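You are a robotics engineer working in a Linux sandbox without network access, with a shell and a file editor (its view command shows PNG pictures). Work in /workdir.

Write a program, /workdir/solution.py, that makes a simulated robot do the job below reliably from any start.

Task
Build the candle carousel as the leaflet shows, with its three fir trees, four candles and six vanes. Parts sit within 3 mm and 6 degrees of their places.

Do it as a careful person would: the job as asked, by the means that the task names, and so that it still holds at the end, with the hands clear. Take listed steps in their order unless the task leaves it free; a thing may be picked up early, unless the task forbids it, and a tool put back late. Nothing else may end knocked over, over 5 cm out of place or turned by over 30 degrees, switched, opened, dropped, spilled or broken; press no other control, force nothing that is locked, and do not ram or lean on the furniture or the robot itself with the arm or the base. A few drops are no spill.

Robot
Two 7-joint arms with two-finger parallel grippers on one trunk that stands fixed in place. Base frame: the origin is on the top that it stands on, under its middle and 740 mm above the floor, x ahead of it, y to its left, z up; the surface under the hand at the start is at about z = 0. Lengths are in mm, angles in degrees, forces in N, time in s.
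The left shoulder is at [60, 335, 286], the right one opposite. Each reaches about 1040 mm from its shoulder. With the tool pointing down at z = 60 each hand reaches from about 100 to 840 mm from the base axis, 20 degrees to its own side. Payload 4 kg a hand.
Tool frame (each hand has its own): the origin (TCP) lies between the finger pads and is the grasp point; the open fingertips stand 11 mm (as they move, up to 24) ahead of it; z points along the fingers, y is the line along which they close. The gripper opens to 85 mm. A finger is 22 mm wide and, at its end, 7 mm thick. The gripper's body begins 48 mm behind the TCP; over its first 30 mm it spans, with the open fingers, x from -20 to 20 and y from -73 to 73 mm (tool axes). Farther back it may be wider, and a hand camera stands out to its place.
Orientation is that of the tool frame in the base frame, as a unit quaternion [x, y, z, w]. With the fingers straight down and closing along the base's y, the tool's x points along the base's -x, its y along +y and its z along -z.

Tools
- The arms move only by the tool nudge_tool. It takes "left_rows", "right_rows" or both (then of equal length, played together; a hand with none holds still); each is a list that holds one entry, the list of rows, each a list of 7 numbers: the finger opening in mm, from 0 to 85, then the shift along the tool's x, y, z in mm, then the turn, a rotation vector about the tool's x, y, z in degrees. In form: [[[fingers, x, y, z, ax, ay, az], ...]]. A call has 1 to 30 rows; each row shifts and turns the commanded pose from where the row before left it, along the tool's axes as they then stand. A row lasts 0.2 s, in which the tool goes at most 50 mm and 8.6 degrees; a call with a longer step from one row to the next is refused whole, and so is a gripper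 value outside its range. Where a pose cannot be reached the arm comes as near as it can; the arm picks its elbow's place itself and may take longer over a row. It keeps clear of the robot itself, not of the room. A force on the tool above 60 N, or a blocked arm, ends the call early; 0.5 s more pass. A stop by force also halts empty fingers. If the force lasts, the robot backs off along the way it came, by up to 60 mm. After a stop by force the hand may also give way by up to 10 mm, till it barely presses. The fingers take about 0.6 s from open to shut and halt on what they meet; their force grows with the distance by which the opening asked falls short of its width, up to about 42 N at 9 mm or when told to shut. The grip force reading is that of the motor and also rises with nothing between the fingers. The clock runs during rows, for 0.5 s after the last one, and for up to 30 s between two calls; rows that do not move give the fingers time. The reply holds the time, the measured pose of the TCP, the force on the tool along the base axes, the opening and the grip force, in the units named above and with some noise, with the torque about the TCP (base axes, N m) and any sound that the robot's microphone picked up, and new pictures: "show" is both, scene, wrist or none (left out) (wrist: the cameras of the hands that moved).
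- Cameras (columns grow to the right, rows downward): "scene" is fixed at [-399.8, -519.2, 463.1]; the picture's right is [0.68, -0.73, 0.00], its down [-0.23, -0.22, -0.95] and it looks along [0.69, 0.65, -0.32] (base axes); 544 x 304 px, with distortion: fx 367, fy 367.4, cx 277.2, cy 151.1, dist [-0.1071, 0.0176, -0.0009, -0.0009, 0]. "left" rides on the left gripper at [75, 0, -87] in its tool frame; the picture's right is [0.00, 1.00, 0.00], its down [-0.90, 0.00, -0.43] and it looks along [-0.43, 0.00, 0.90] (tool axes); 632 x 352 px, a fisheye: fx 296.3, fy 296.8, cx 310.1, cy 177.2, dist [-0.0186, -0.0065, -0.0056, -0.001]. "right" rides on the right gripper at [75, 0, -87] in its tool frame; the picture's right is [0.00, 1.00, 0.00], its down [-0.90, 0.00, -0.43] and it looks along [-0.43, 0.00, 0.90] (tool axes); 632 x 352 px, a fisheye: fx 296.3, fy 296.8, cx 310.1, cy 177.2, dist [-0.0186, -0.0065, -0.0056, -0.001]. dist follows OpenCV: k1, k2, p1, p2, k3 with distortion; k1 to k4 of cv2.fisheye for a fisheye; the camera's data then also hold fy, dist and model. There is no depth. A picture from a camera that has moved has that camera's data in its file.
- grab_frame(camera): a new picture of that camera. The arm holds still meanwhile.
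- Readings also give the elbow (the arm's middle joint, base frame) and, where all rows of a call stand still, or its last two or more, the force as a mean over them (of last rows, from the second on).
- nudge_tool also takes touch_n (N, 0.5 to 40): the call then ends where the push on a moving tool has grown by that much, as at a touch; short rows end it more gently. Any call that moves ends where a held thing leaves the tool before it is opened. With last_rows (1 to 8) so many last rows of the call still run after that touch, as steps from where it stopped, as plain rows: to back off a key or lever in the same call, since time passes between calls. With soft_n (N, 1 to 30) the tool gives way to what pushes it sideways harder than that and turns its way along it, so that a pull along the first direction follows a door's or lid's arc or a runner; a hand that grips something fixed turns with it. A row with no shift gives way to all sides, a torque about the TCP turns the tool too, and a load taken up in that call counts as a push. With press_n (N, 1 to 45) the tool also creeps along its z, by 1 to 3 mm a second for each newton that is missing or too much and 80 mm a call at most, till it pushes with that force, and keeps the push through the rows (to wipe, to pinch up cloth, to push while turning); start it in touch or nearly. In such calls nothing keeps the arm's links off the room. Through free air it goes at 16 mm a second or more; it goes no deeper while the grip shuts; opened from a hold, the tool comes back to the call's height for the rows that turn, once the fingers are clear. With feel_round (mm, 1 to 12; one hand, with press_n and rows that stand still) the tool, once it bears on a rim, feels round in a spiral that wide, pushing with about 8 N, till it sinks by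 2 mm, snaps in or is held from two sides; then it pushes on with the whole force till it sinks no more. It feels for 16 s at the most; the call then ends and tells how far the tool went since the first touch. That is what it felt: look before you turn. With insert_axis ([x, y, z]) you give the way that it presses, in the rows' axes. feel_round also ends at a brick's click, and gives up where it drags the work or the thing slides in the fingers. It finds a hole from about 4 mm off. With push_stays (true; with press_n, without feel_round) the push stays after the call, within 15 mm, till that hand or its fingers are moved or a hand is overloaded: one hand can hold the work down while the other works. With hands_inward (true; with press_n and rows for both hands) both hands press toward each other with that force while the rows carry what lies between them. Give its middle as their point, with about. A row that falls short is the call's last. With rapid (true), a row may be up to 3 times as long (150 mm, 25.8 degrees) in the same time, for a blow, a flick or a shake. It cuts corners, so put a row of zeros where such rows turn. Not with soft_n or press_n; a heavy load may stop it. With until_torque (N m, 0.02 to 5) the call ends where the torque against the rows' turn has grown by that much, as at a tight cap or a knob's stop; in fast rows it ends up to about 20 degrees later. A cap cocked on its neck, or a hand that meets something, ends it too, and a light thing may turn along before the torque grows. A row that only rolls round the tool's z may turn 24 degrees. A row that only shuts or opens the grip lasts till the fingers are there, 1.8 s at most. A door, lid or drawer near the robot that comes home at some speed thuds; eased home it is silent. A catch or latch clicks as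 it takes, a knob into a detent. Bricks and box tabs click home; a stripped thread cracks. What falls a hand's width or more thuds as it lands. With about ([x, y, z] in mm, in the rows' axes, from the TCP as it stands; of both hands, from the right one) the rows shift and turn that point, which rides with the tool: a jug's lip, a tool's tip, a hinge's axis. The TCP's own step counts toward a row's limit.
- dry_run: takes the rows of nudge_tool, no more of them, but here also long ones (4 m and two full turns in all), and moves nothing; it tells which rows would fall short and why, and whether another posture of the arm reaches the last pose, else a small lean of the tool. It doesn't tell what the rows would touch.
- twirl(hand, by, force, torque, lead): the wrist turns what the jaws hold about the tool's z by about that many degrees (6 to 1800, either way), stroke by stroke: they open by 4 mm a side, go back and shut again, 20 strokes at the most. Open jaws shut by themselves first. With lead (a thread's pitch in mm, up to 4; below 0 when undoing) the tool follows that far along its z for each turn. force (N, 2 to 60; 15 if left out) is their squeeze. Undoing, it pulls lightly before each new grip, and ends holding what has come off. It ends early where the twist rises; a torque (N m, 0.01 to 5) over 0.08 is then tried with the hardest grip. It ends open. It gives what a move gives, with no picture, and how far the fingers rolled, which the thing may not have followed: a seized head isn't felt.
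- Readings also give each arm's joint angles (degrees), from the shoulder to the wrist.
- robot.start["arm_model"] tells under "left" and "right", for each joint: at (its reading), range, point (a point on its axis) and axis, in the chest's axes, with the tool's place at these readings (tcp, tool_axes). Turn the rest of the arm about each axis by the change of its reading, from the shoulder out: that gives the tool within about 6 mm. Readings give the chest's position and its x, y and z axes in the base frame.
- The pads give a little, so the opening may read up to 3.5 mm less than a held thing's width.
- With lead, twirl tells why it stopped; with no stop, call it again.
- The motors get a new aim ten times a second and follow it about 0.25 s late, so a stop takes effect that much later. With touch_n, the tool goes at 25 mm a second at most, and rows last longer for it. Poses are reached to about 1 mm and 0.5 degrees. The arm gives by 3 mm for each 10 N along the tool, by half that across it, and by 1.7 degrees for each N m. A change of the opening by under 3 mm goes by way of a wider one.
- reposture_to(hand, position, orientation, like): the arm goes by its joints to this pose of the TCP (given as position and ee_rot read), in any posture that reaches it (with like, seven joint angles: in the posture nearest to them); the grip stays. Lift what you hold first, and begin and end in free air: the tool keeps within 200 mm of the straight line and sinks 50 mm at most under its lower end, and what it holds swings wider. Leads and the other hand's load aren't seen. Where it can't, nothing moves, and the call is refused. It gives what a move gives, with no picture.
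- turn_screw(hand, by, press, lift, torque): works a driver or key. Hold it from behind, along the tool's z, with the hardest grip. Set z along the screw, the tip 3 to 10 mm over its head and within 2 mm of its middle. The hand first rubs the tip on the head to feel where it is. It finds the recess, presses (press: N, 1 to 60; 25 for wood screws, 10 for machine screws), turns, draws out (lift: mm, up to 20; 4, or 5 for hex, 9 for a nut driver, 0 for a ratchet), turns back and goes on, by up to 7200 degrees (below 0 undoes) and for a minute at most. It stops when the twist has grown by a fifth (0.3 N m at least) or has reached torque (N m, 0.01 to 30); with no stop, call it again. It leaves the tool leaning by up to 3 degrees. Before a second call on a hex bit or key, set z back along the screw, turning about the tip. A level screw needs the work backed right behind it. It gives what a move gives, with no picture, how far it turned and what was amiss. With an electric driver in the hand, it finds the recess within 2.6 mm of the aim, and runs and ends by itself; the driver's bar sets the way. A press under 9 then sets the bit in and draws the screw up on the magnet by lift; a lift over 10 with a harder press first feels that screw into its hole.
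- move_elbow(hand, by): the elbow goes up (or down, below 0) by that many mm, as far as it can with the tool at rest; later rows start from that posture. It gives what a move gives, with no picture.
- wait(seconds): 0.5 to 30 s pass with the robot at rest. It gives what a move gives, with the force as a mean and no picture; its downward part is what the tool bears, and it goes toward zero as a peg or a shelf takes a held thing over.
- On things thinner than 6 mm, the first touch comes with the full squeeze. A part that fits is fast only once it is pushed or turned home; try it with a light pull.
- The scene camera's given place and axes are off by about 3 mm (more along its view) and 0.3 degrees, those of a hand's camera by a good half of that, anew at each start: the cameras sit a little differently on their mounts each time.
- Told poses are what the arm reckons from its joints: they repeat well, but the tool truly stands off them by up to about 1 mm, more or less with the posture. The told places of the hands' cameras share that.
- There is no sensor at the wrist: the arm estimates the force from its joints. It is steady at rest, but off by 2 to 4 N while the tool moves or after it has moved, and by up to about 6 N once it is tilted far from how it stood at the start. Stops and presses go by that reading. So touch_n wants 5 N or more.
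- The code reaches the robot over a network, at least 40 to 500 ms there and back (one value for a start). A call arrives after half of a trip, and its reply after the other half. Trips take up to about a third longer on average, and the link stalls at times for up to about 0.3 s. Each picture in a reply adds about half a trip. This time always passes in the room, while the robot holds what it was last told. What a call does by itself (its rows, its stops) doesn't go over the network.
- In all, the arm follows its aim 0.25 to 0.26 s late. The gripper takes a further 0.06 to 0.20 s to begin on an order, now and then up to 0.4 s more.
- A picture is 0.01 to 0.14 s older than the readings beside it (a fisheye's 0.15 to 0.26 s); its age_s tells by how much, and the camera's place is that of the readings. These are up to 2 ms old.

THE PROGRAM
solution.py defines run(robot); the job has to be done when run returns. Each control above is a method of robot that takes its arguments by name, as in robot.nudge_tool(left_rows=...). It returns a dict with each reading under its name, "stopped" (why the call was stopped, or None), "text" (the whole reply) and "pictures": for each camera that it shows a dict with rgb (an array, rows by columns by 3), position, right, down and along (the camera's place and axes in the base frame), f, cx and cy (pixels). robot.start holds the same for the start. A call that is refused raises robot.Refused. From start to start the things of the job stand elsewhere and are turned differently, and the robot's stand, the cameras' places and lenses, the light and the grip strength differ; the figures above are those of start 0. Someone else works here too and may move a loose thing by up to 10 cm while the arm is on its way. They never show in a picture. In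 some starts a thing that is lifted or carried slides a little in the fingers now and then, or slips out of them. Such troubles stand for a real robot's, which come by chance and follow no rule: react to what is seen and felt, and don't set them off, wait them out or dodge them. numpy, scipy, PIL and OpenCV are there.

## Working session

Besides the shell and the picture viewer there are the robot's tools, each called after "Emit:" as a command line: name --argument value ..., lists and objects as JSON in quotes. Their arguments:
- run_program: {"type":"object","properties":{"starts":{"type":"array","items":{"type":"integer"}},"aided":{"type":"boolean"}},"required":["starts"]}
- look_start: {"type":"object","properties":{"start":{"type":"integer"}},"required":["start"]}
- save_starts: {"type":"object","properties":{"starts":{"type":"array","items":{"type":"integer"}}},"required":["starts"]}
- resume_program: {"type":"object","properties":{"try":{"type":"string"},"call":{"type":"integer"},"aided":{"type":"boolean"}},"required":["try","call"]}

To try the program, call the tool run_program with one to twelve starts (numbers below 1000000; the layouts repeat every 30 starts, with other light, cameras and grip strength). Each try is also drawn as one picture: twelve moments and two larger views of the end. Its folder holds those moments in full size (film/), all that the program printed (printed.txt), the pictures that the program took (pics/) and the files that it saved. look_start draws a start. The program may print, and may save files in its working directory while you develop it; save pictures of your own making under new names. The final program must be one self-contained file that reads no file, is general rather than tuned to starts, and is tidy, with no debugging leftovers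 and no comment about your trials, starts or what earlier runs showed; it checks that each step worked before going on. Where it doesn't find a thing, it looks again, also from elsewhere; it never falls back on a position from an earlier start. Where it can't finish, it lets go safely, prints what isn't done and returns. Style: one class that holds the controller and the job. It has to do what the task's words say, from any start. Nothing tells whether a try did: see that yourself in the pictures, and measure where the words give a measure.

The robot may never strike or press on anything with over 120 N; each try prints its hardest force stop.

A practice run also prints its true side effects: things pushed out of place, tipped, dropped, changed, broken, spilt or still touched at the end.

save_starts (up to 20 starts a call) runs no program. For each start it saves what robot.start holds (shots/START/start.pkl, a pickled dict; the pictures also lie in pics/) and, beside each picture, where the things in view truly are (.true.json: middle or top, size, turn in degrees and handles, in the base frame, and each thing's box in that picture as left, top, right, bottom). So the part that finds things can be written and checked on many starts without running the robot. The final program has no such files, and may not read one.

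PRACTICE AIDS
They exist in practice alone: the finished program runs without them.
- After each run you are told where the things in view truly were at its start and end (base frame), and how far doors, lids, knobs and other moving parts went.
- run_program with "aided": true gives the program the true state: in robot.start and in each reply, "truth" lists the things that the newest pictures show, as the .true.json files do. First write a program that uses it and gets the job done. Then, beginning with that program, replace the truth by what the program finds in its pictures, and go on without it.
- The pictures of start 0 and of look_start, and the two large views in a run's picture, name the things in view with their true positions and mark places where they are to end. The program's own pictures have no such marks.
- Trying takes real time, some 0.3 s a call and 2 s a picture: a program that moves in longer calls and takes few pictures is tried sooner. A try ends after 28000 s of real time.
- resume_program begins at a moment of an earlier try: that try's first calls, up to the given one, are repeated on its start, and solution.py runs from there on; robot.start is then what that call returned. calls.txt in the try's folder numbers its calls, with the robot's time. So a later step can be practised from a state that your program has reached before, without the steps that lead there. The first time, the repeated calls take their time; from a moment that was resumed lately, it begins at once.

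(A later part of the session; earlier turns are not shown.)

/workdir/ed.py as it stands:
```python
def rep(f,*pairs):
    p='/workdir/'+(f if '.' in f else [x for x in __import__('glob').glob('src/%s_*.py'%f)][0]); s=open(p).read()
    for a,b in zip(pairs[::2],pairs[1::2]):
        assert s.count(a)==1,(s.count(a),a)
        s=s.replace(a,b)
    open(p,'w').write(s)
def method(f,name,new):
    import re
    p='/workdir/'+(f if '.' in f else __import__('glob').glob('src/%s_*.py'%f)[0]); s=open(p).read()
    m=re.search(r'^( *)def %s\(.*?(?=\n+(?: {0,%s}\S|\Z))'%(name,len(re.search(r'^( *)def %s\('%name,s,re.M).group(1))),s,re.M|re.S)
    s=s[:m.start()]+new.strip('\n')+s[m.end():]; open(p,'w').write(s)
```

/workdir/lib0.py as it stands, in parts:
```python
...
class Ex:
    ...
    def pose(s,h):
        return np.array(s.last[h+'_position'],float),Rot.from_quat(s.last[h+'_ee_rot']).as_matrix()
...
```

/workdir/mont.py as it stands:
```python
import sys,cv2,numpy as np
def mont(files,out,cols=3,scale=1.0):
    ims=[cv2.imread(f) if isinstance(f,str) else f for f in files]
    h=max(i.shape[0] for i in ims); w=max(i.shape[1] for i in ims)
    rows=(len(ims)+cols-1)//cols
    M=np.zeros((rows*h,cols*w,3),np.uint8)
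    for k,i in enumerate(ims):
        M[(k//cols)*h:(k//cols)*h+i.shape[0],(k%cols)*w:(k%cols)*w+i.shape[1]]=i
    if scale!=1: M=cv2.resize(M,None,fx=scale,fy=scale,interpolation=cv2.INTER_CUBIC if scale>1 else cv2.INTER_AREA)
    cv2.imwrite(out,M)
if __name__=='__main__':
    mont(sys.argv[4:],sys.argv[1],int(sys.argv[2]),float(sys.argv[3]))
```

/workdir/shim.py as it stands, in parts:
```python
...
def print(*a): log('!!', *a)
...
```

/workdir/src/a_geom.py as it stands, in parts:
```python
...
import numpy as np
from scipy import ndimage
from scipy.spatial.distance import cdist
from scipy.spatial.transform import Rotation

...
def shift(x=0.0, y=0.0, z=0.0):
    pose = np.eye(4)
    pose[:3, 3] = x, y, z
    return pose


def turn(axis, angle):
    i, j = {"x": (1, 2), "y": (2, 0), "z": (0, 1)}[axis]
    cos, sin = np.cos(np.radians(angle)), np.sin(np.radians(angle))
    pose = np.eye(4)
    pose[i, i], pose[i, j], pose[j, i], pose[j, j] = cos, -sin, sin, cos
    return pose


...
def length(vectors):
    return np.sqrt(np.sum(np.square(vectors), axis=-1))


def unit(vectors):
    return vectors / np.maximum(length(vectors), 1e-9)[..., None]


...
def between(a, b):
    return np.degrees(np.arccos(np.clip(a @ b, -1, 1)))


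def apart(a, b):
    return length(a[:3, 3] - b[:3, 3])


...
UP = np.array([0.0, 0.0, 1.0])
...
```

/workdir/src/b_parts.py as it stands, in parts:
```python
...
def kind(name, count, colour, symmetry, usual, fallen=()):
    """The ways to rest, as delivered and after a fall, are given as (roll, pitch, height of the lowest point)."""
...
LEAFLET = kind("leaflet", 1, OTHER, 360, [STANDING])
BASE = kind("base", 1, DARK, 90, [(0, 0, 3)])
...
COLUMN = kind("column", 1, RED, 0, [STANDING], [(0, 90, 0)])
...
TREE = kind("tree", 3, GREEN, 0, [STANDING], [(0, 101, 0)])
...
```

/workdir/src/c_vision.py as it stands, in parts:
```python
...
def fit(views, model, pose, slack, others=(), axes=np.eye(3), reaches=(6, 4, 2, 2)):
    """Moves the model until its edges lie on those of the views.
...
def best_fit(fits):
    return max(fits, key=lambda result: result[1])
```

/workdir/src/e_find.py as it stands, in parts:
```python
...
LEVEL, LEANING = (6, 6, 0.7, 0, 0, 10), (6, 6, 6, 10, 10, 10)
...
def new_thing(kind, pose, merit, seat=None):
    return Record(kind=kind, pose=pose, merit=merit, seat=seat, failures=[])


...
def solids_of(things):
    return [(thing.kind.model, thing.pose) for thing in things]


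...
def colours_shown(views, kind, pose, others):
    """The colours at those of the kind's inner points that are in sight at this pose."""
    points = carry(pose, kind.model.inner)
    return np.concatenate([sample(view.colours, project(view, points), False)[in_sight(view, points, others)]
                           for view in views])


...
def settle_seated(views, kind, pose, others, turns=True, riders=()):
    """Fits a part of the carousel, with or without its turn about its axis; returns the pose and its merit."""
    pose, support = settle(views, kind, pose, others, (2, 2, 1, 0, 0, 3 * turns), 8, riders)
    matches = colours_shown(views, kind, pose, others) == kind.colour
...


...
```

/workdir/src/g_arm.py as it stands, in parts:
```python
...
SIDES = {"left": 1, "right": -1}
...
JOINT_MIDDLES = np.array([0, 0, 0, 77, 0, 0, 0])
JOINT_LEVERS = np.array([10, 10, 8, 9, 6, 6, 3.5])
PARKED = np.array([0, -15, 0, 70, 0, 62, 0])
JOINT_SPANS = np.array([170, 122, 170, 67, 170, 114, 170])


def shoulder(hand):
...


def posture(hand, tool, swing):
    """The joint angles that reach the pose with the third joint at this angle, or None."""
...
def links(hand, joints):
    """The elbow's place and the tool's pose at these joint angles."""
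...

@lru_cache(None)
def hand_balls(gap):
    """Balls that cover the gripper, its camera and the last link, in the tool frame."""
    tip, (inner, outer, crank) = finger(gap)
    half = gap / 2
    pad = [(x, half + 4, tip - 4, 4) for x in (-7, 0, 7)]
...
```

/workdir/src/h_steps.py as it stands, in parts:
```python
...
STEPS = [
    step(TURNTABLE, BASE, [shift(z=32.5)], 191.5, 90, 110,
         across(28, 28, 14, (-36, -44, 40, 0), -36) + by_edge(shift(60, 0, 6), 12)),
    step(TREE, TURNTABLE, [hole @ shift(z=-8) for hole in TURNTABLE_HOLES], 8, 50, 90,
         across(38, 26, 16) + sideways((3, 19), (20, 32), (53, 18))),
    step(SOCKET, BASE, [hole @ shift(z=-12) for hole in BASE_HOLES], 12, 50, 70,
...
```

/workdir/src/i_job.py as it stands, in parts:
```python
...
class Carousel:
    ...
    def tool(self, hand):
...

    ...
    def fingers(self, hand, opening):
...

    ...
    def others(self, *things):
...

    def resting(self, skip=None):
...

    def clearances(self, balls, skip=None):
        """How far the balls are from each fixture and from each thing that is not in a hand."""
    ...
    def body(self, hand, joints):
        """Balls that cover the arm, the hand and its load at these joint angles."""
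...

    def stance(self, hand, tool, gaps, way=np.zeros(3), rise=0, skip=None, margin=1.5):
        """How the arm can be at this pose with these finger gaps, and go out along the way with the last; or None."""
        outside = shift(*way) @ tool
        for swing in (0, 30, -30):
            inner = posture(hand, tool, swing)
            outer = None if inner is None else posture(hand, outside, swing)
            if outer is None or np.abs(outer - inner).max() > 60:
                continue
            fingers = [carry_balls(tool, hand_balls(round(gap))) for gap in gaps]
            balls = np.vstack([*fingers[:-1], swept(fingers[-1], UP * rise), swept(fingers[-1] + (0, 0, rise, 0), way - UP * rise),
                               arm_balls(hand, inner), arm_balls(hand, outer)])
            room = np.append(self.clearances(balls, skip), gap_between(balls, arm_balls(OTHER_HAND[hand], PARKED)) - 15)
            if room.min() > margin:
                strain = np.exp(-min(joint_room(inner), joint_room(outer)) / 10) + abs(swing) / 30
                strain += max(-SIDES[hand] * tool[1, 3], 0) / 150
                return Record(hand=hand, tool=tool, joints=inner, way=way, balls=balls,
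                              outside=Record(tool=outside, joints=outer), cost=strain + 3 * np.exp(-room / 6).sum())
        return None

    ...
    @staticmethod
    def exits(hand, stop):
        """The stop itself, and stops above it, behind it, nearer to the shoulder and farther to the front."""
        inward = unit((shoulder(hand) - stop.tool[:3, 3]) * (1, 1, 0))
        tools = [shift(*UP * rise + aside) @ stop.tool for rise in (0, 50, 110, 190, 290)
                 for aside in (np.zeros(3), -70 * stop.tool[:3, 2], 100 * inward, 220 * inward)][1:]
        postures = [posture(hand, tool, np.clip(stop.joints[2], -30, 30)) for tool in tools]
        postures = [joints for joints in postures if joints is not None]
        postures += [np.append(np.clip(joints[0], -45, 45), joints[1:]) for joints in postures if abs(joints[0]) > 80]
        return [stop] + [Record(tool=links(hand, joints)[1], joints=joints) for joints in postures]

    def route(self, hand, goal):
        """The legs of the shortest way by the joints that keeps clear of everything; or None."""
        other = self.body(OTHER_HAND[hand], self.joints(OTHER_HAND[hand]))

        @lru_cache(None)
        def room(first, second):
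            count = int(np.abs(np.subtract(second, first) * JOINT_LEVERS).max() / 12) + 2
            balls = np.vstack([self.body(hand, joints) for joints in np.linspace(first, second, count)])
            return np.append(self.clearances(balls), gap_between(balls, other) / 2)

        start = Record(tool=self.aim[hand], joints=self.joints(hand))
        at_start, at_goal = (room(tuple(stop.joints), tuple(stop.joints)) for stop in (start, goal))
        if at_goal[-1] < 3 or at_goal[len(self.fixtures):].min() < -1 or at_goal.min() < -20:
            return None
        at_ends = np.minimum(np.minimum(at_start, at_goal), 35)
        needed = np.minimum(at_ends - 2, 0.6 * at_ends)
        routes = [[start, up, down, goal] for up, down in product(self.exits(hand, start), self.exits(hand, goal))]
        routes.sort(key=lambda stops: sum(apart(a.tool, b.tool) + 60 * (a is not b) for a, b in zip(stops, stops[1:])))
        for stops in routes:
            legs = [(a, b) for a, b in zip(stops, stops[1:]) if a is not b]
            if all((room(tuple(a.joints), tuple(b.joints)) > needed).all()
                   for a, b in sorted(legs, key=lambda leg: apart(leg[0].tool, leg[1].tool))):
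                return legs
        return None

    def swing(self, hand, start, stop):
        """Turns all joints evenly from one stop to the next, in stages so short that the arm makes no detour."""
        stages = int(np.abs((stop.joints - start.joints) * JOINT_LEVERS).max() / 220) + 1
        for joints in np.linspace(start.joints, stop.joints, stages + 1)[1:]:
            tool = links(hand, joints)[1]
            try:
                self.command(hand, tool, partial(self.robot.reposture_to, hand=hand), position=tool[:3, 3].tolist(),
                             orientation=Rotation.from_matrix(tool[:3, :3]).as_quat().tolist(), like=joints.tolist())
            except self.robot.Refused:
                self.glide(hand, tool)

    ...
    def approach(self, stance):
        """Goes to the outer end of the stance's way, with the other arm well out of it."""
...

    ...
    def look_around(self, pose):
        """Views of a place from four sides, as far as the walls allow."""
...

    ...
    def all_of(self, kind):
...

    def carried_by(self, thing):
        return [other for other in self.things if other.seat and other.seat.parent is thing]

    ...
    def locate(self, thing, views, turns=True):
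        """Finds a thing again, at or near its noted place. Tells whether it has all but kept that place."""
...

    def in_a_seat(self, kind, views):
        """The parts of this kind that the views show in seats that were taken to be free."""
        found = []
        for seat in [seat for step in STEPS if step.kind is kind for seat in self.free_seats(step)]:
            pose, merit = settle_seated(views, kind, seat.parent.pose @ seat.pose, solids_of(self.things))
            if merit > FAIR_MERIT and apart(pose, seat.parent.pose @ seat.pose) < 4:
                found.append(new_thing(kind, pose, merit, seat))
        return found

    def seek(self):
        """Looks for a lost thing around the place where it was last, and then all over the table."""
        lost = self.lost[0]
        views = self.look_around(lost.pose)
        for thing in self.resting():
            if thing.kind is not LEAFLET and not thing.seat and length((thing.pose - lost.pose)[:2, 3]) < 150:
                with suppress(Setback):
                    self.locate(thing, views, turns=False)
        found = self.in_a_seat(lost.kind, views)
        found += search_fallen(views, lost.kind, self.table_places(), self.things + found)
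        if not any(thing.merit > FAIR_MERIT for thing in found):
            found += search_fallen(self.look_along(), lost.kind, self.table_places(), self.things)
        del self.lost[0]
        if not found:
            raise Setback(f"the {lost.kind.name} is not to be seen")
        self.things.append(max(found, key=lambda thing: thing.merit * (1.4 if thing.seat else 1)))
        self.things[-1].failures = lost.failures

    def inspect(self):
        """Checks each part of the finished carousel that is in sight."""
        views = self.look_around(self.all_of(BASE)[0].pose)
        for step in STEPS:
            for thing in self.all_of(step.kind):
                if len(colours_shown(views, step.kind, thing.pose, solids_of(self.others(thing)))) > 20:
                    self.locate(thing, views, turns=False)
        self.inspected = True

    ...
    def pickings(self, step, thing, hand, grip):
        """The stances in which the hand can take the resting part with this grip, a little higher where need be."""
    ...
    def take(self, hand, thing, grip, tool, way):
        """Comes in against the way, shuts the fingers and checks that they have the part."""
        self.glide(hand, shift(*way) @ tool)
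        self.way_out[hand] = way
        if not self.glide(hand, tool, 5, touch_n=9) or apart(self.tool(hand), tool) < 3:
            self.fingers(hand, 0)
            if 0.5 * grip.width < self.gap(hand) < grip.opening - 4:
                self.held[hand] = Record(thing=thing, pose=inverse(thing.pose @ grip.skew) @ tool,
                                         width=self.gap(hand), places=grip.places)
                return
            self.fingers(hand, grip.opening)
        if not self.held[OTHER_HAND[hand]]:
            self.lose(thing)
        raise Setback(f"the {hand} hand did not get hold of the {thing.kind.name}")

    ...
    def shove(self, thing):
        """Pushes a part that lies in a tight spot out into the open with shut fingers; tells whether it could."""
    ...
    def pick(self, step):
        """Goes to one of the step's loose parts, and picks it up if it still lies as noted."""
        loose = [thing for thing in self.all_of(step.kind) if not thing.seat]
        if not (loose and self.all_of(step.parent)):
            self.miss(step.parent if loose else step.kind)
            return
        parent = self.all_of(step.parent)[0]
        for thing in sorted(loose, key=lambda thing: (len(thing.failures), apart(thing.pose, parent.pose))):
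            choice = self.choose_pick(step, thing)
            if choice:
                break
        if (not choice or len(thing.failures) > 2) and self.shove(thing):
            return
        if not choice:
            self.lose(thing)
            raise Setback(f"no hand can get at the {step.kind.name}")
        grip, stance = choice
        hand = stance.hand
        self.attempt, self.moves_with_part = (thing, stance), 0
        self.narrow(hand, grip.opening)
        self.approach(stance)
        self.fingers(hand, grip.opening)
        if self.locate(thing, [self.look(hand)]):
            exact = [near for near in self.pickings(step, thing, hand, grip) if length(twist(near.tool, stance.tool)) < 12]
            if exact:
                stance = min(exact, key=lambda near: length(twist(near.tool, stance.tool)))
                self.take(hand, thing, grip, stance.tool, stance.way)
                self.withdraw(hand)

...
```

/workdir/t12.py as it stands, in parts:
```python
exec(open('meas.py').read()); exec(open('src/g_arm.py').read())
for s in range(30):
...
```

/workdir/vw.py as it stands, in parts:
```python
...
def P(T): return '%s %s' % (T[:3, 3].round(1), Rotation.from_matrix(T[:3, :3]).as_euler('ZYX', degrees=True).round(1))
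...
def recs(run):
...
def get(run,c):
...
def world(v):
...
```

View /workdir/v/a.png

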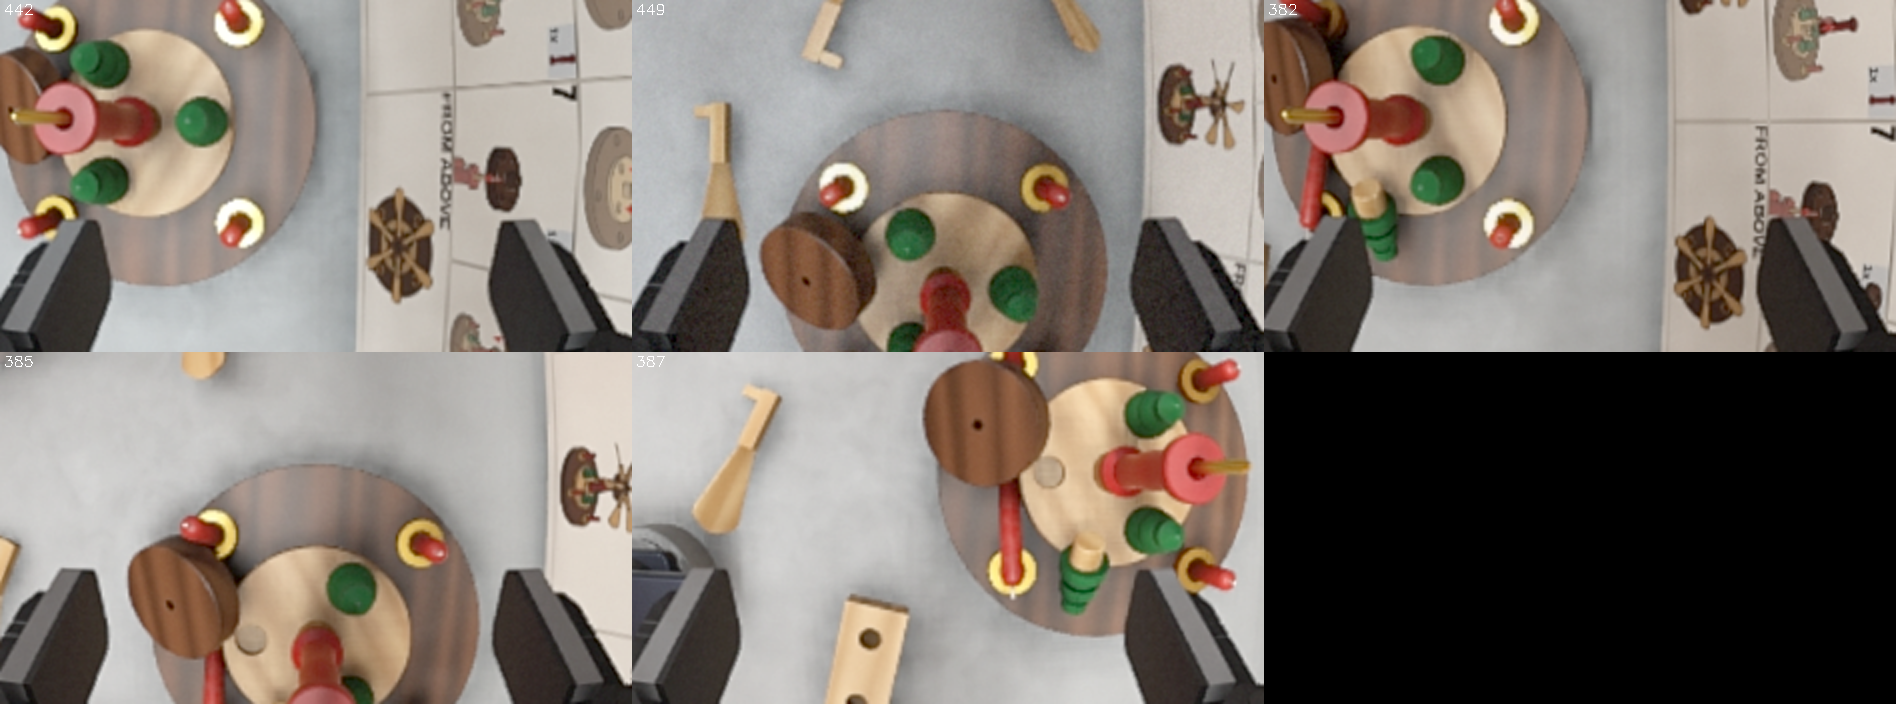

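```bash
cd /workdir && python3 - <<'E'
from ed import *
rep('a','from scipy import ndimage\n','from scipy import ndimage\nfrom scipy.sparse.csgraph import dijkstra\n')
rep('g','PARKED = np.array([0, -15, 0, 70, 0, 62, 0])\nJOINT_SPANS = np.array([170, 122, 170, 67, 170, 114, 170])\n',
 'PARKED = np.array([0, -15, 0, 70, 0, 62, 0])\nFOLDED = np.array([0, -12, 0, 135, 0, 57, 0])\n',
 'JOINT_LEVERS =','JOINT_SPANS = np.array([170, 122, 170, 67, 170, 114, 170])\nJOINT_LEVERS =')
method('i','exits','''
    def exits(hand, stop):
        """The stop itself, and stops above it, behind it and nearer to the shoulder; folded, to pass the trunk."""
        inward = unit((shoulder(hand) - stop.tool[:3, 3]) * (1, 1, 0))
        tools = [shift(*UP * rise + aside) @ stop.tool for rise in (0, 50, 110, 190, 290)
                 for aside in (np.zeros(3), -70 * stop.tool[:3, 2], 100 * inward, 220 * inward)][1:]
        postures = [posture(hand, tool, np.clip(stop.joints[2], -30, 30)) for tool in tools]
        if stop.joints[0] > 80:
            postures += [FOLDED + (first, 0, 0, 0, 0, 0, stop.joints[6]) for first in (stop.joints[0], 50)]
        return [stop] + [Record(tool=links(hand, joints)[1], joints=joints)
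                         for joints in postures if joints is not None]
''')
rep('i','''        routes = [[start, up, down, goal] for up, down in product(self.exits(hand, start), self.exits(hand, goal))]
        routes.sort(key=lambda stops: sum(apart(a.tool, b.tool) + 60 * (a is not b) for a, b in zip(stops, stops[1:])))
        for stops in routes:
            legs = [(a, b) for a, b in zip(stops, stops[1:]) if a is not b]
            if all((room(tuple(a.joints), tuple(b.joints)) > needed).all()
                   for a, b in sorted(legs, key=lambda leg: apart(leg[0].tool, leg[1].tool))):
                return legs
        return None
''','''        return shortest_way(self.exits(hand, start) + self.exits(hand, goal)[::-1],
                            lambda *leg: (room(*leg) > needed).all())
''','''        @lru_cache(None)
        def room(first, second):
            count = int(np.abs(np.subtract(second, first) * JOINT_LEVERS).max() / 12) + 2
            balls = np.vstack([self.body(hand, joints) for joints in np.linspace(first, second, count)])
''','''        def room(first, second):
            balls = np.vstack([self.body(hand, joints) for joints in stages(first, second, 12)])
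''','(room(tuple(stop.joints), tuple(stop.joints)) for stop in (start, goal))','room(start, start), room(goal, goal)',
'''        stages = int(np.abs((stop.joints - start.joints) * JOINT_LEVERS).max() / 220) + 1
        for joints in np.linspace(start.joints, stop.joints, stages + 1)[1:]:
''','''        for joints in stages(start, stop, 220)[1:]:
''')
open('src/g_arm.py','a').write('''def stages(start, stop, stride):
    """The joint angles from one stop to the next, so close that no joint moves the hand by more than the stride."""
    count = int(np.abs((stop.joints - start.joints) * JOINT_LEVERS).max() / stride) + 2
    return np.linspace(start.joints, stop.joints, count)


def shortest_way(stops, is_free):
    """The free legs that lead from the first stop to the last, by way of others where need be; or None."""
    places = [stop.tool[:3, 3] for stop in stops]
    costs, free = cdist(places, places) + 60, set()
    while True:
        _, onward = dijkstra(costs, directed=False, indices=len(stops) - 1, return_predecessors=True)
        way = [0]
        while onward[way[-1]] >= 0:
            way.append(onward[way[-1]])
        legs = list(zip(way, way[1:]))
        if free.issuperset(legs):
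            return [(stops[a], stops[b]) for a, b in legs] or None
        a, b = min(set(legs) - free, key=costs.__getitem__)
        if is_free(stops[a], stops[b]):
            free.add((a, b))
        else:
            costs[a, b] = costs[b, a] = np.inf


''')
rep('i','''        for thing in self.resting():
            if thing.kind is not LEAFLET and not thing.seat and length((thing.pose - lost.pose)[:2, 3]) < 150:
                with suppress(Setback):
                    self.locate(thing, views, turns=False)
        found = self.in_a_seat''','''        near = [thing for thing in self.resting() if length((thing.pose - lost.pose)[:2, 3]) < 170]
        self.review([thing for thing in near if not thing.seat and thing.kind is not LEAFLET], views)
        found = self.in_a_seat''',
'''        self.things[-1].failures = lost.failures
''','''        self.things[-1].failures = lost.failures
        if any(thing.kind is BASE for thing in near):
            self.review(self.seated(), views)
''',
'''    def in_a_seat(self''','''    def review(self, things, views):
        """Finds those of the things again that should be well in sight; the ones that are gone count as lost."""
        for thing in things:
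            shown = colours_shown(views, thing.kind, thing.pose, solids_of(self.others(thing)))
            if len(shown) > 20 and all(thing is not lost for lost in self.lost):
                with suppress(Setback):
                    self.locate(thing, views, turns=bool(thing.seat and self.carried_by(thing)))

    def in_a_seat(self''',
'''    def carried_by(self''','''    def seated(self):
        return [thing for step in STEPS for thing in self.all_of(step.kind) if thing.seat]

    def carried_by(self''')
method('i','inspect','''
    def inspect(self):
        """Checks each part of the finished carousel."""
        self.review(self.seated(), self.look_around(self.all_of(BASE)[0].pose))
        self.inspected = not self.lost
''')
E
tail -c 1500 src/g_arm.py | head -20
cat > t31.py <<'E'
from vw import *
import time,warnings; warnings.simplefilter('ignore')
for run,name in (('014:54','column'),('013:52','tree')):
    v=get(run,list(recs(run))[-1]);w=world(v)
    if name=='column': w.things.append(new_thing(COLUMN,shift(83.3,224.9,14.9)@turn('z',171.1)@turn('y',90),1))
    t=min([t for t in w.things if t.kind.name==name],key=lambda t:t.pose[0,3]);print(P(t.pose))
    if t.pose[0,3]>100: t=new_thing(TREE,shift(-39,-158)@turn('z',40)@shift(-30)@TREE.fallen[0],1);w.things.append(t)
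    w.aim={h:links(h,PARKED)[1] for h in SIDES};w.joints=lambda h:PARKED;w.gap=lambda h:50
    step=[s for s in STEPS if s.kind is t.kind][0]
    S=[s for g in step.grips for h in SIDES for s in w.pickings(step,t,h,g)]
    print(len(S))
    for s in S[::max(len(S)//8,1)]:
        t0=time.time();r=w.route(s.hand,s.outside);print(s.hand,s.outside.joints.round(),r and len(r),'%.1fs'%(time.time()-t0))
E
python3 t31.py
```

```text
=15):
    """The balls at places along a straight way, closer together at its beginning."""
    shares = np.linspace(0, 1, int(length(way) / step) + 2) ** 1.5
    return np.vstack([balls + (*way * share, 0) for share in shares])


def lowest(balls):
    return (balls[:, 2] - balls[:, 3]).min()


def gap_between(first, second):
    return (cdist(first[:, :3], second[:, :3]) - first[:, 3:] - second[:, 3]).min()


def stages(start, stop, stride):
    """The joint angles from one stop to the next, so close that no joint moves the hand by more than the stride."""
    count = int(np.abs((stop.joints - start.joints) * JOINT_LEVERS).max() / stride) + 2
    return np.linspace(start.joints, stop.joints, count)


[ 83.3 224.9  14.9] [171.1  90.    0. ]
154
left [ 167.   43.    0.  125.   13.   66. -164.] None 2.5s
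left [ 53.  31.   0. 139. -19.  53. 146.] 1 0.0s
right [  82.   35.    0.  124. -133.   27.   46.] 2 0.1s
left [143.  31. -30. 143.  30.  55. 167.] None 0.6s
left [  54.   32.   30.  140.  -28.   57. -168.] 1 0.0s
right [ 75.  36.   0. 104. -47.  31. -42.] 1 0.0s
right [ 64.  45.   0.  98. -61.  53. -20.] 1 0.0s
left [169.  30.   0. 134.  15.  55.   6.] None 1.5s
left [155.  34. -30. 137.  29.  60. 153.] None 0.8s
[288.7 202.7  36.3] [53.6  0.  -0. ]
148
left [  76.   41.  -30.   89.    6.   52. -142.] None 0.9s
left [ 77.  54.   0.  79. -45.  79. -98.] 1 0.0s
right [115.  13.   0. 135. -11.  45. 115.] 3 0.6s
right [159.  26.   0. 128.  21.  57.  54.] 3 4.5s
right [136.  27.   0. 122.   9.  61. -94.] 3 1.2s
left [ 69.  49.   0. 104. -68.  65. -66.] 1 0.0s
right [160.  21.   0. 136.  28.  49.  41.] 3 1.3s
left [ 76.  39.   0. 102. -47.  55. -84.] 1 0.0s
right [ 49.  25. -30. 138. -22.  42. 162.] 2 0.0s
```

```bash
cd /workdir && cat > t32.py <<'E'
from vw import *
run='014:54';v=get(run,list(recs(run))[-1]);w=world(v)
w.aim={h:links(h,PARKED)[1] for h in SIDES};w.joints=lambda h:PARKED;w.gap=lambda h:50
for F in (FOLDED,np.array([0,-8,0,140,0,48,0]),np.array([0,-5,0,140,0,45,0])):
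  for j7 in (-164,6,167):
    print(F,j7,np.min([w.clearances(w.body('left',F+(j,0,0,0,0,0,j7)))[:12] for j in range(50,171,10)],0).round())
E
python3 t32.py
```

```text
[  0 -12   0 135   0  57   0] -164 [196. 515.  44.  72.   2. 643. 116.  70. 375. 347.  59.  -0.]
[  0 -12   0 135   0  57   0] 6 [196. 503.  44.  72.   2. 598. 119.  31. 330. 302.  84.  38.]
[  0 -12   0 135   0  57   0] 167 [196. 524.  44.  75.   2. 643. 117.  71. 375. 347.  58.  -2.]
[  0  -8   0 140   0  48   0] -164 [162. 515.  72.  72.  30. 645.  93.  72. 377. 349.  36.  -1.]
[  0  -8   0 140   0  48   0] 6 [162. 503.  72.  72.  30. 599.  96.  32. 331. 303.  64.  37.]
[  0  -8   0 140   0  48   0] 167 [162. 524.  72.  75.  30. 644.  94.  72. 376. 348.  36.  -3.]
[  0  -5   0 140   0  45   0] -164 [152. 509.  94.  74.  52. 634.  79.  61. 366. 338.  38.   9.]
[  0  -5   0 140   0  45   0] 6 [152. 496.  94.  74.  52. 589.  82.  21. 321. 293.  74.  47.]
[  0  -5   0 140   0  45   0] 167 [152. 518.  94.  77.  52. 633.  80.  61. 365. 337.  37.   7.]
```

```bash
cd /workdir && python3 - <<'E'
from ed import *
rep('g','[0, -12, 0, 135, 0, 57, 0]','[0, -8, 0, 140, 0, 48, 0]')
rep('i','''            postures += [FOLDED + (first, 0, 0, 0, 0, 0, stop.joints[6]) for first in (stop.joints[0], 50)]
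''','''            roll = np.clip(stop.joints[6], -90, 90)
            postures += [FOLDED + (bearing, 0, 0, 0, 0, 0, roll) for bearing in (stop.joints[0], 50)]
''','''strain += max(-SIDES[hand] * tool[1, 3], 0) / 150''','''strain += max(-SIDES[hand] * tool[1, 3], 0) / 150 + max(inner[0] - 110, 0) / 15''',
'''                self.fingers(hand, 0)
                self.approach(stance)
''','''                self.attempt = thing, stance
                self.fingers(hand, 0)
                self.approach(stance)
''','if (not choice or len(thing.failures) > 2) and self.shove(thing):','if (not choice or len(thing.failures) % 4 == 3) and self.shove(thing):')
E
python3 t31.py; sed -n 270,282p runs/014_start59/log.txt | cut -c1-200; grep -B8 -A3 "did not get to its goal: $" runs/014_start55/log.txt | cut -c1-170 | head -50
```

```text
[ 83.3 224.9  14.9] [171.1  90.    0. ]
154
left [ 167.   43.    0.  125.   13.   66. -164.] 3 2.1s
left [ 53.  31.   0. 139. -19.  53. 146.] 1 0.0s
right [  82.   35.    0.  124. -133.   27.   46.] 2 0.1s
left [143.  31. -30. 143.  30.  55. 167.] None 0.6s
left [  54.   32.   30.  140.  -28.   57. -168.] 1 0.0s
right [ 75.  36.   0. 104. -47.  31. -42.] 1 0.0s
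right [ 64.  45.   0.  98. -61.  53. -20.] 1 0.0s
left [169.  30.   0. 134.  15.  55.   6.] 3 1.2s
left [155.  34. -30. 137.  29.  60. 153.] None 0.7s
[288.7 202.7  36.3] [53.6  0.  -0. ]
148
left [  76.   41.  -30.   89.    6.   52. -142.] None 0.8s
left [ 77.  54.   0.  79. -45.  79. -98.] 1 0.0s
right [115.  13.   0. 135. -11.  45. 115.] 3 0.5s
right [159.  26.   0. 128.  21.  57.  54.] 3 3.7s
right [136.  27.   0. 122.   9.  61. -94.] 3 1.0s
left [ 69.  49.   0. 104. -68.  65. -66.] 1 0.0s
right [160.  21.   0. 136.  28.  49.  41.] 2 0.3s
left [ 76.  39.   0. 102. -47.  55. -84.] 1 0.0s
right [ 49.  25. -30. 138. -22.  42. 162.] 2 0.0s
 locate socket merit 0.71 [393.3 152.7  17.4] [58.9  0.   0. ] d [-0.   0.4  0.9] [ 0.  0. -0.]
  c189 372s r gl  [393.1 152.  129.1] err [-0.3 -0.5  0. ] F [ 0.3 -0.6  1.1] gap 38.1  
PICK socket [  30.8 -243.8   -1. ] right grip 4 [  24.8 -240.3   38.8] [ 150.   36. -180.] cost 1.4 cpu 1.9
 noroute right [ 55.4  46.3  -0.2  69.8   0.8  64.1 -26.9] [136.9  26.2   0.  139.4  10.   50.2   4.2] [(6, -50), (7, -82), (8, 16), (9, 18), (13, 13), (24, -2)] arm 99 goal 383
 noroute right [ 55.4  46.3  -0.2  69.8   0.8  64.1 -26.9] [136.9  26.2   0.  139.4  10.   50.2   4.2] [(6, -50), (7, -82), (8, 16), (9, 18), (13, 13), (24, -2)] arm 99 goal 383
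  c190 381s r rep  [545.7  33.4 344. ] err [ 0.5 -0.1  0.8] F [ 0.9 -2.   1.2] gap 38.1  
  c191 383s r rep  [ 582.7 -156.1  554.1] err [-0.3 -1.  -0.1] F [ 2.1 -1.6  2. ] gap 38.1  
  c192 384s r rep  [ 484.4 -330.   732.3] err [-0.2 -0.7 -0.2] F [ 0.4 -1.3  3.7] gap 38.1  
 noroute right [  0.4 -15.    0.8  69.9  -0.5  62.1   0.7] [136.9  26.2   0.  139.4  10.   50.2   4.2] [(6, 15), (7, -70), (8, 16), (9, 18)] arm 206 goal 383
!! Setback: there is no free way for the right hand
PICK socket [  30.8 -243.8   -1. ] right grip 4 [  34.3 -237.7   38.8] [ 60.  36. 180.] cost 2.0 cpu 2.1
  c193 392s r rep  [ 499.6 -166.5  502.7] err [-0.  -0.6 -0. ] F [ 1.4 -1.6  3.4] gap 38.1  
  c194 394s r rep  [367.  -59.9 295. ] err [ 0.1 -0.4 -0.1] F [-0.2 -1.   1.2] gap 38.1  
!! refused it found no way there; nothing moved [ 58.3  57.    0.4  38.2 -13.9  85.   23.4] [77.6 67.7  0.  29.9 -9.3 80.1 18.9] [  0.7 -15.1   0.6  70.1   0.1  62.    0.
  c579 1069s r rep  [165.4 378.2  99. ] err [ 183.  -103.1   87. ] F [ 0.4 -1.3  0.6] gap 18.7  
  c580 1072s r gl  [165.4 378.2  99. ] err [ 2.5 -1.1  1.6] F [ 2.  -1.2  0.2] gap 18.7  
  c581 1073s r gl  [167.9 377.1 100.6] err [-0.2 -0.2 -0.5] F [ 1.1 -1.4 -0.2] gap 26.1  
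  c582 look r
 locate vane merit 0.86 [186.4 361.3   3.7] [ 95.   -5.1 -82. ] d [ 1.   0.3 -0.2] [ 0.  -0.2  0. ]
  c583 1074s r gl  [166.4 378.4  98.7] err [-0.1 -0.8  0.3] F [ 0.3 -1.   1. ] gap 26.1  
  c584 1076s r gl {'touch_n': 9} [166.4 378.4  28.7] err [ 0.  -0.5 57.9] F [-0.1 -1.2  2. ] gap 26.1  
!! Setback: the right hand did not get to its goal: 
  c585 1076s r gl  [166.4 377.9 156.6] err [  0.    0.  -68.2] F [-0.3 -0.9  1.9] gap 26.1  
!! Setback: the right hand did not get to its goal: 
PICK vane [344.4 464.6   4.4] left grip 42 [324.6 482.1  29.4] [-85.9   5.1 172. ] cost 2.5 cpu 0.3
  c586 1078s r rep  [408.6 296.9 288.7] err [0.6 0.2 0.6] F [-0.8 -1.6  0.9] gap 26.1  
  c587 1080s r rep  [561.3 101.9 473.2] err [ 0.7 -0.6  0.2] F [ 0.3 -0.6  0.6] gap 26.1  
```

```bash
cd /workdir && cat > fin.py <<'E'
from vw import *
for run in sys.argv[1:]:
    R=recs(run);out={}
    for c in list(R)[-4:]:
        for t in R[c]['truth']:
            if 'centre' in t: out[(t['name'],tuple(np.round(np.array(t['centre'])/1)))]=t
    T=list(out.values());b=np.array([t for t in T if 'base' in t['name']][0]['centre'])
    s=run
    for n in ('turntable','tree','socket','red candle','column','hub','fan vane'):
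        L=[t for t in T if n in t['name'] and length((t['centre']-b)[:2])<200]
        r=[length((t['centre']-b)[:2]) for t in L];z=[t['centre'][2] for t in L]
        if L: s+=' |%s%d r%.0f-%.0f z%.0f-%.0f t%.0f'%(n[-6:-3],len(L),min(r),max(r),min(z),max(z),max(t.get('tilt',0) for t in L))
    print(s)
E
python3 fin.py 014:46 014:55 014:56 014:57 013:41 013:42 013:47 013:48 013:49 013:51 012:43 012:44 012:45
awk 'length>120{print FILENAME":"FNR": "$0}' src/*.py
```

```text
014:46 |nta1 r1-1 z49-49 t0 |t3 r42-44 z71-71 t0 |soc4 r92-93 z31-31 t0 |can4 r92-94 z63-63 t0 |col1 r1-1 z121-121 t0 |1 r1-1 z197-197 t0 |n v1 r79-79 z198-198 t2
014:55 |nta1 r1-1 z49-49 t0 |t3 r40-44 z71-71 t30 |soc4 r91-93 z31-31 t0 |can4 r91-93 z63-63 t0 |col1 r1-1 z121-121 t0 |1 r0-0 z197-197 t0 |n v1 r77-77 z198-198 t2
014:56 |nta1 r0-0 z49-49 t0 |t3 r43-44 z71-71 t0 |soc4 r92-93 z31-31 t0 |can4 r92-93 z63-63 t0 |col1 r1-1 z121-121 t0 |1 r1-1 z197-197 t0 |n v2 r77-77 z198-198 t2
014:57 |nta1 r0-0 z49-49 t0 |t3 r43-44 z71-71 t0 |soc4 r92-93 z31-31 t0 |can4 r92-93 z63-63 t0 |col1 r0-0 z121-121 t0 |1 r0-0 z197-197 t0 |n v1 r77-77 z198-198 t2
013:41 |nta1 r1-1 z49-49 t0 |t3 r43-44 z71-71 t0 |soc4 r92-93 z31-31 t0 |can4 r91-93 z63-63 t0 |col1 r1-1 z121-121 t0 |1 r0-0 z197-197 t0 |n v1 r78-78 z198-198 t2
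013:42 |nta1 r1-1 z49-49 t0 |t3 r43-44 z71-71 t0 |soc4 r91-93 z31-31 t0 |can4 r91-93 z63-63 t0 |col1 r1-1 z121-121 t0 |1 r1-1 z197-197 t0 |n v2 r77-77 z198-198 t2
013:47 |nta1 r0-0 z49-49 t0 |t3 r43-44 z71-71 t0 |soc4 r92-93 z31-31 t0 |can4 r92-93 z63-63 t0 |col1 r1-1 z121-121 t0 |1 r1-1 z197-197 t0 |n v2 r77-78 z198-198 t2
013:48 |nta1 r0-0 z49-49 t0 |t3 r43-44 z71-71 t0 |soc4 r92-93 z31-31 t0 |can4 r93-93 z63-63 t0 |col1 r0-0 z121-121 t0 |1 r0-0 z197-197 t0 |n v1 r78-78 z198-198 t2
013:49 |nta1 r1-1 z49-49 t0 |t3 r42-45 z71-71 t0 |soc4 r91-93 z31-31 t0 |can4 r91-93 z63-63 t0 |col1 r1-1 z121-121 t0 |1 r1-1 z197-197 t0 |n v1 r78-78 z198-198 t2
013:51 |nta1 r0-0 z49-49 t0 |t3 r43-43 z71-71 t0 |soc4 r91-93 z31-31 t0 |can4 r90-93 z63-63 t0 |col1 r0-0 z121-121 t0 |1 r0-0 z197-197 t0 |n v2 r78-78 z198-198 t2
012:43 |nta1 r1-1 z49-49 t0 |t3 r42-43 z71-71 t0 |soc4 r91-93 z31-31 t0 |can4 r92-94 z63-63 t0 |col1 r1-1 z121-121 t0 |1 r1-1 z197-197 t0 |n v1 r77-77 z198-198 t2
012:44 |nta1 r1-1 z49-49 t0 |t3 r43-44 z71-71 t0 |soc4 r91-93 z31-31 t0 |can4 r91-93 z63-63 t0 |col1 r1-1 z121-121 t0 |1 r0-0 z197-197 t0 |n v3 r77-78 z198-198 t2
012:45 |nta1 r1-1 z49-49 t0 |t3 r43-45 z71-71 t0 |soc4 r92-93 z31-31 t0 |can4 r92-93 z63-63 t0 |col1 r0-0 z121-121 t0 |1 r1-1 z197-197 t0 |n v2 r78-78 z198-198 t2
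src/h_steps.py:73:         if not hidden(camera, spokes(8) * min(step.hover / 4, 11) + UP * step.depth - way, step.kind.model, np.eye(4), 1).any():
src/h_steps.py:84:          across(25, 30, 16, corner=3) + across(6, 19, 19, (180, 150, -150)) + sideways((6, 19), (25, 30)) + endways(15, 30)),
src/i_job.py:76:         return self.follow(hand, [frame(start[:3, :3] @ Rotation.from_rotvec(share * rotation, degrees=True).as_matrix(),
src/i_job.py:92:         return make_view(self.reading["pictures"][hand], self.tool(hand)[:3, 3], self.gap(hand), self.offsets[hand], balls)
src/i_job.py:131:             balls = np.vstack([*fingers[:-1], swept(fingers[-1], UP * rise), swept(fingers[-1] + (0, 0, rise, 0), way - UP * rise),
src/i_job.py:500:             exact = [near for near in self.pickings(step, thing, hand, grip) if length(twist(near.tool, stance.tool)) < 12]
src/i_job.py:512:         ahead = unit(np.cross(left[:3, 2] + right[:3, 2] - 0.1 * left[:3, 0] * (left[:3, 2] @ right[:3, 2] < -0.99), sideways))
src/i_job.py:518:         turns = [((abs(yaw) + 2 * abs(lean) + min(2 * abs(roll), 120)) / 90, turn("z", yaw) @ turn("x", lean) @ turn("y", roll))
src/i_job.py:521:         for (first, place), (second, rotation) in sorted(product(places, turns), key=lambda pair: pair[0][0] + pair[1][0]):
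src/i_job.py:564:         seen, _ = fit([self.look(taker)], held.thing.kind.model, held.thing.pose, (2, 2, 2, 1, 1, 1), reaches=(10, 6, 4, 2))
src/i_job.py:649:         seen, _ = fit([view], mouth, parent.pose, (1, 1, 0.2, 0, 0, 0), solids_of(self.others(parent)), reaches=(3, 2, 2))
```

```bash
cd /workdir && grep -n -A14 "^SEEK hub" runs/014_start55/log.txt runs/014_start53/log.txt | grep look | cut -c1-60 | head -9; cat > t33.py <<'E'
from vw import *
import warnings; warnings.simplefilter('ignore')
def go(run,last=9999):
    cs=[c for c in recs(run) if c<=last][-4:];V=[get(run,c) for c in cs];T=V[-1].things;s=run+' '
    for t in T:
        if t.seat:
            O=solids_of([o for o in T if o is not t]);k=t.kind
            p,m=settle_seated(V,k,t.pose,O,False)
            _,s0=fit(V,k.model,p,(1,1,1,0,0,0),O,reaches=(2,2))
            q,s1=best_fit(fit(V,k.model,p@turn('z',a)@turn('x',l)@turn('z',-a),LEANING,O,reaches=(8,6,4,2,2)) for a,l in [(0,0)]+[(a,20) for a in range(0,360,60)])
            if m<.5 or s1>s0+.08 or between(q[:3,2],UP)>5: s+='\n   %s m%.2f s%.2f->%.2f tilt %.0f d%.0f'%(k.name,m,s0,s1,between(q[:3,2],UP),apart(p,t.pose))
    print(s,flush=True)
for a in sys.argv[1:]:
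    r,_,l=a.partition('@');go(r,int(l or 9999))
E
python3 t33.py 014:55 014:46 014:53 014:56 014:57 013:41 013:42 013:47 013:48 013:49 013:51
```

```text
runs/014_start55/log.txt-519-  c370 look r
runs/014_start55/log.txt-526-  c377 look l
runs/014_start53/log.txt-481-  c342 look l
runs/014_start53/log.txt-484-  c345 look l
runs/014_start53/log.txt-486-  c347 look l
runs/014_start53/log.txt-536-  c385 look r
runs/014_start53/log.txt-538-  c387 look r
runs/014_start53/log.txt-540-  c389 look r
runs/014_start53/log.txt-543-  c392 look r
014:55 
   column m0.54 s0.50->0.63 tilt 16 d0
   candle m0.48 s0.66->0.74 tilt 2 d2
   tree m0.37 s0.36->0.74 tilt 29 d5
   tree m0.46 s0.66->0.71 tilt 4 d1
   socket m0.64 s0.84->0.89 tilt 8 d2
   socket m0.67 s0.74->0.92 tilt 5 d2
   socket m0.68 s0.88->0.93 tilt 8 d2
   socket m0.70 s0.88->0.91 tilt 5 d3
   vane m0.69 s0.76->0.88 tilt 3 d2
   vane m0.55 s0.65->0.77 tilt 2 d3
   vane m0.58 s0.72->0.81 tilt 3 d3
   vane m0.59 s0.69->0.84 tilt 2 d1
014:46 
   turntable m0.60 s0.74->0.83 tilt 5 d1
   candle m0.48 s0.72->0.82 tilt 2 d2
   candle m0.44 s0.67->0.68 tilt 15 d3
   tree m0.31 s0.49->0.61 tilt 4 d1
   socket m0.67 s0.77->0.96 tilt 11 d2
   socket m0.65 s0.86->0.88 tilt 7 d2
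   vane m0.67 s0.69->0.91 tilt 2 d2
   vane m0.70 s0.70->0.87 tilt 2 d2
   vane m0.58 s0.58->0.84 tilt 3 d3
   vane m0.64 s0.66->0.91 tilt 2 d2
   vane m0.69 s0.71->0.80 tilt 2 d1
   vane m0.77 s0.79->0.88 tilt 2 d2
   tree m0.48 s0.57->0.67 tilt 22 d2
   socket m0.80 s0.81->0.81 tilt 14 d2
   column m0.52 s0.56->0.66 tilt 3 d3
014:53 
   column m0.73 s0.76->0.75 tilt 7 d1
   tree m0.38 s0.68->0.66 tilt 32 d3
   tree m0.22 s0.71->0.73 tilt 1 d1
   socket m0.46 s0.73->0.82 tilt 23 d1
   socket m0.86 s0.88->0.86 tilt 9 d1
   vane m0.72 s0.76->0.90 tilt 2 d3
   vane m0.66 s0.72->0.88 tilt 2 d3
   vane m0.76 s0.81->0.94 tilt 3 d1
   vane m0.73 s0.79->0.92 tilt 2 d2
014:56 
   tree m0.08 s0.34->0.71 tilt 7 d5
   socket m0.82 s0.90->0.96 tilt 6 d1
   socket m0.60 s0.79->0.90 tilt 9 d1
   socket m0.71 s0.80->0.94 tilt 7 d3
   socket m0.83 s0.85->0.92 tilt 9 d1
   vane m0.65 s0.67->0.83 tilt 2 d2
   vane m0.69 s0.77->0.86 tilt 2 d1
   vane m0.68 s0.72->0.83 tilt 2 d2
   vane m0.68 s0.68->0.86 tilt 2 d2
   vane m0.64 s0.69->0.90 tilt 2 d2
   column m0.49 s0.50->0.56 tilt 17 d2
014:57 
   candle m0.70 s0.83->0.87 tilt 13 d1
   tree m0.48 s0.61->0.69 tilt 2 d1
   socket m0.61 s0.79->0.92 tilt 7 d1
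   socket m0.54 s0.80->0.84 tilt 6 d2
   socket m0.76 s0.89->0.87 tilt 5 d1
   vane m0.80 s0.85->0.94 tilt 2 d1
   vane m0.79 s0.83->0.92 tilt 2 d1
   vane m0.62 s0.64->0.91 tilt 3 d2
   vane m0.61 s0.66->0.93 tilt 2 d3
   vane m0.64 s0.69->0.92 tilt 2 d1
   vane m0.62 s0.63->0.86 tilt 2 d2
   socket m0.78 s0.86->0.89 tilt 10 d1
   column m0.65 s0.68->0.61 tilt 20 d0
013:41 
   socket m0.71 s0.82->0.87 tilt 6 d2
   vane m0.62 s0.73->0.92 tilt 3 d3
   vane m0.60 s0.67->0.91 tilt 2 d2
   vane m0.45 s0.52->0.90 tilt 2 d5
   vane m0.45 s0.46->0.91 tilt 3 d3
   vane m0.58 s0.56->0.90 tilt 2 d4
   turntable m0.69 s0.80->0.83 tilt 16 d3
   tree m0.09 s0.50->0.72 tilt 27 d6
   socket m0.75 s0.83->0.88 tilt 9 d3
   socket m0.65 s0.89->0.89 tilt 12 d2
   column m0.50 s0.44->0.63 tilt 19 d0
013:42 
   tree m0.58 s0.73->0.59 tilt 28 d1
   socket m0.70 s0.86->0.92 tilt 7 d1
   socket m0.82 s0.87->0.88 tilt 8 d0
   vane m0.70 s0.73->0.83 tilt 2 d2
   vane m0.71 s0.73->0.88 tilt 2 d1
   vane m0.69 s0.70->0.84 tilt 2 d2
   vane m0.68 s0.69->0.79 tilt 2 d2
   vane m0.69 s0.73->0.88 tilt 2 d2
   vane m0.69 s0.73->0.95 tilt 2 d2
   socket m0.77 s0.80->0.83 tilt 9 d1
   column m0.51 s0.48->0.58 tilt 3 d1
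013:47 
   column m0.59 s0.64->0.65 tilt 18 d1
   socket m0.66 s0.80->0.94 tilt 8 d0
   socket m0.68 s0.81->0.83 tilt 9 d1
   socket m0.73 s0.91->0.92 tilt 6 d1
   socket m0.87 s0.88->0.88 tilt 9 d1
   vane m0.71 s0.76->0.92 tilt 2 d1
   vane m0.74 s0.82->0.93 tilt 3 d1
   vane m0.65 s0.69->0.92 tilt 2 d2
   vane m0.79 s0.83->0.92 tilt 2 d1
   tree m0.51 s0.60->0.64 tilt 27 d0
013:48 
   candle m0.61 s0.79->0.78 tilt 16 d2
   tree m0.59 s0.62->0.65 tilt 27 d0
   socket m0.80 s0.86->0.95 tilt 4 d2
   vane m0.77 s0.81->0.90 tilt 2 d2
   vane m0.70 s0.74->0.86 tilt 2 d2
   vane m0.75 s0.78->0.92 tilt 2 d2
   vane m0.77 s0.82->0.97 tilt 2 d2
   vane m0.64 s0.68->0.90 tilt 3 d3
   turntable m0.60 s0.75->0.79 tilt 9 d1
013:49 
   turntable m0.62 s0.75->0.87 tilt 6 d2
   tree m0.48 s0.53->0.60 tilt 25 d1
   socket m0.61 s0.90->0.94 tilt 10 d1
   socket m0.45 s0.80->0.88 tilt 9 d1
   vane m0.54 s0.80->0.90 tilt 2 d1
   vane m0.61 s0.69->0.85 tilt 3 d1
   vane m0.63 s0.62->0.88 tilt 2 d2
   vane m0.57 s0.69->0.89 tilt 3 d1
   vane m0.52 s0.71->0.85 tilt 2 d2
   socket m0.66 s0.80->0.81 tilt 5 d1
   socket m0.88 s0.89->0.87 tilt 8 d0
   column m0.46 s0.60->0.68 tilt 3 d1
013:51 
   candle m0.68 s0.77->0.85 tilt 5 d1
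   tree m0.48 s0.64->0.57 tilt 3 d2
   socket m0.68 s0.88->0.87 tilt 10 d1
   socket m0.77 s0.89->0.98 tilt 6 d2
   vane m0.68 s0.76->0.87 tilt 3 d1
   vane m0.62 s0.68->0.94 tilt 2 d1
   vane m0.63 s0.77->0.95 tilt 2 d2
   vane m0.63 s0.71->0.87 tilt 2 d2
   tree m0.63 s0.64->0.69 tilt 31 d2
   column m0.56 s0.55->0.71 tilt 18 d1
```

```bash
cd /workdir && cat > t34.py <<'E'
from vw import *
import warnings; warnings.simplefilter('ignore')
for run in sys.argv[1:]:
    cs=list(recs(run))[-4:];V=[get(run,c) for c in cs];T=V[-1].things;s=run+' ';N=[]
    for t in T:
        if t.seat:
            O=solids_of([o for o in T if o is not t]);k=t.kind
            p,m=settle_seated(V,k,t.pose,O,False);c=colours_shown(V,k,t.pose,O);N.append(len(c))
            if m<.45: s+=' | %s m%.2f n%d c%.2f'%(k.name,m,len(c),(c==k.colour).mean())
    print(s,sorted(N)[:7],flush=True)
E
python3 t34.py 014:55 014:46 014:53 014:56 014:57 013:41 013:42 013:47 013:48 013:49 013:51 012:43 012:44 012:45
```

```text
014:55  | tree m0.37 n66 c0.73 [6, 6, 19, 24, 26, 28, 40]
014:46  | candle m0.44 n41 c0.63 | tree m0.31 n22 c0.59 [6, 19, 21, 22, 27, 29, 38]
014:53  | tree m0.38 n12 c0.58 | tree m0.22 n6 c0.17 [6, 12, 12, 20, 23, 29, 33]
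014:56  | tree m0.08 n12 c0.25 [4, 12, 26, 28, 28, 33, 36]
014:57  [6, 21, 22, 22, 29, 30, 30]
013:41  | vane m0.45 n87 c0.86 | tree m0.09 n13 c0.38 [7, 13, 19, 21, 22, 30, 30]
013:42  [7, 22, 26, 27, 30, 38, 39]
013:47  [5, 21, 25, 27, 28, 34, 34]
013:48  [5, 19, 23, 24, 25, 30, 34]
013:49  [6, 18, 24, 25, 27, 28, 32]
013:51  [8, 25, 27, 31, 36, 37, 42]
012:43  | candle m0.35 n56 c0.64 | vane m0.40 n42 c0.79 | vane m0.40 n93 c0.75 [3, 20, 27, 27, 27, 27, 32]
012:44  | candle m0.44 n43 c0.56 | tree m0.29 n15 c0.47 [5, 15, 22, 26, 27, 30, 31]
012:45  [5, 25, 26, 32, 32, 32, 38]
```

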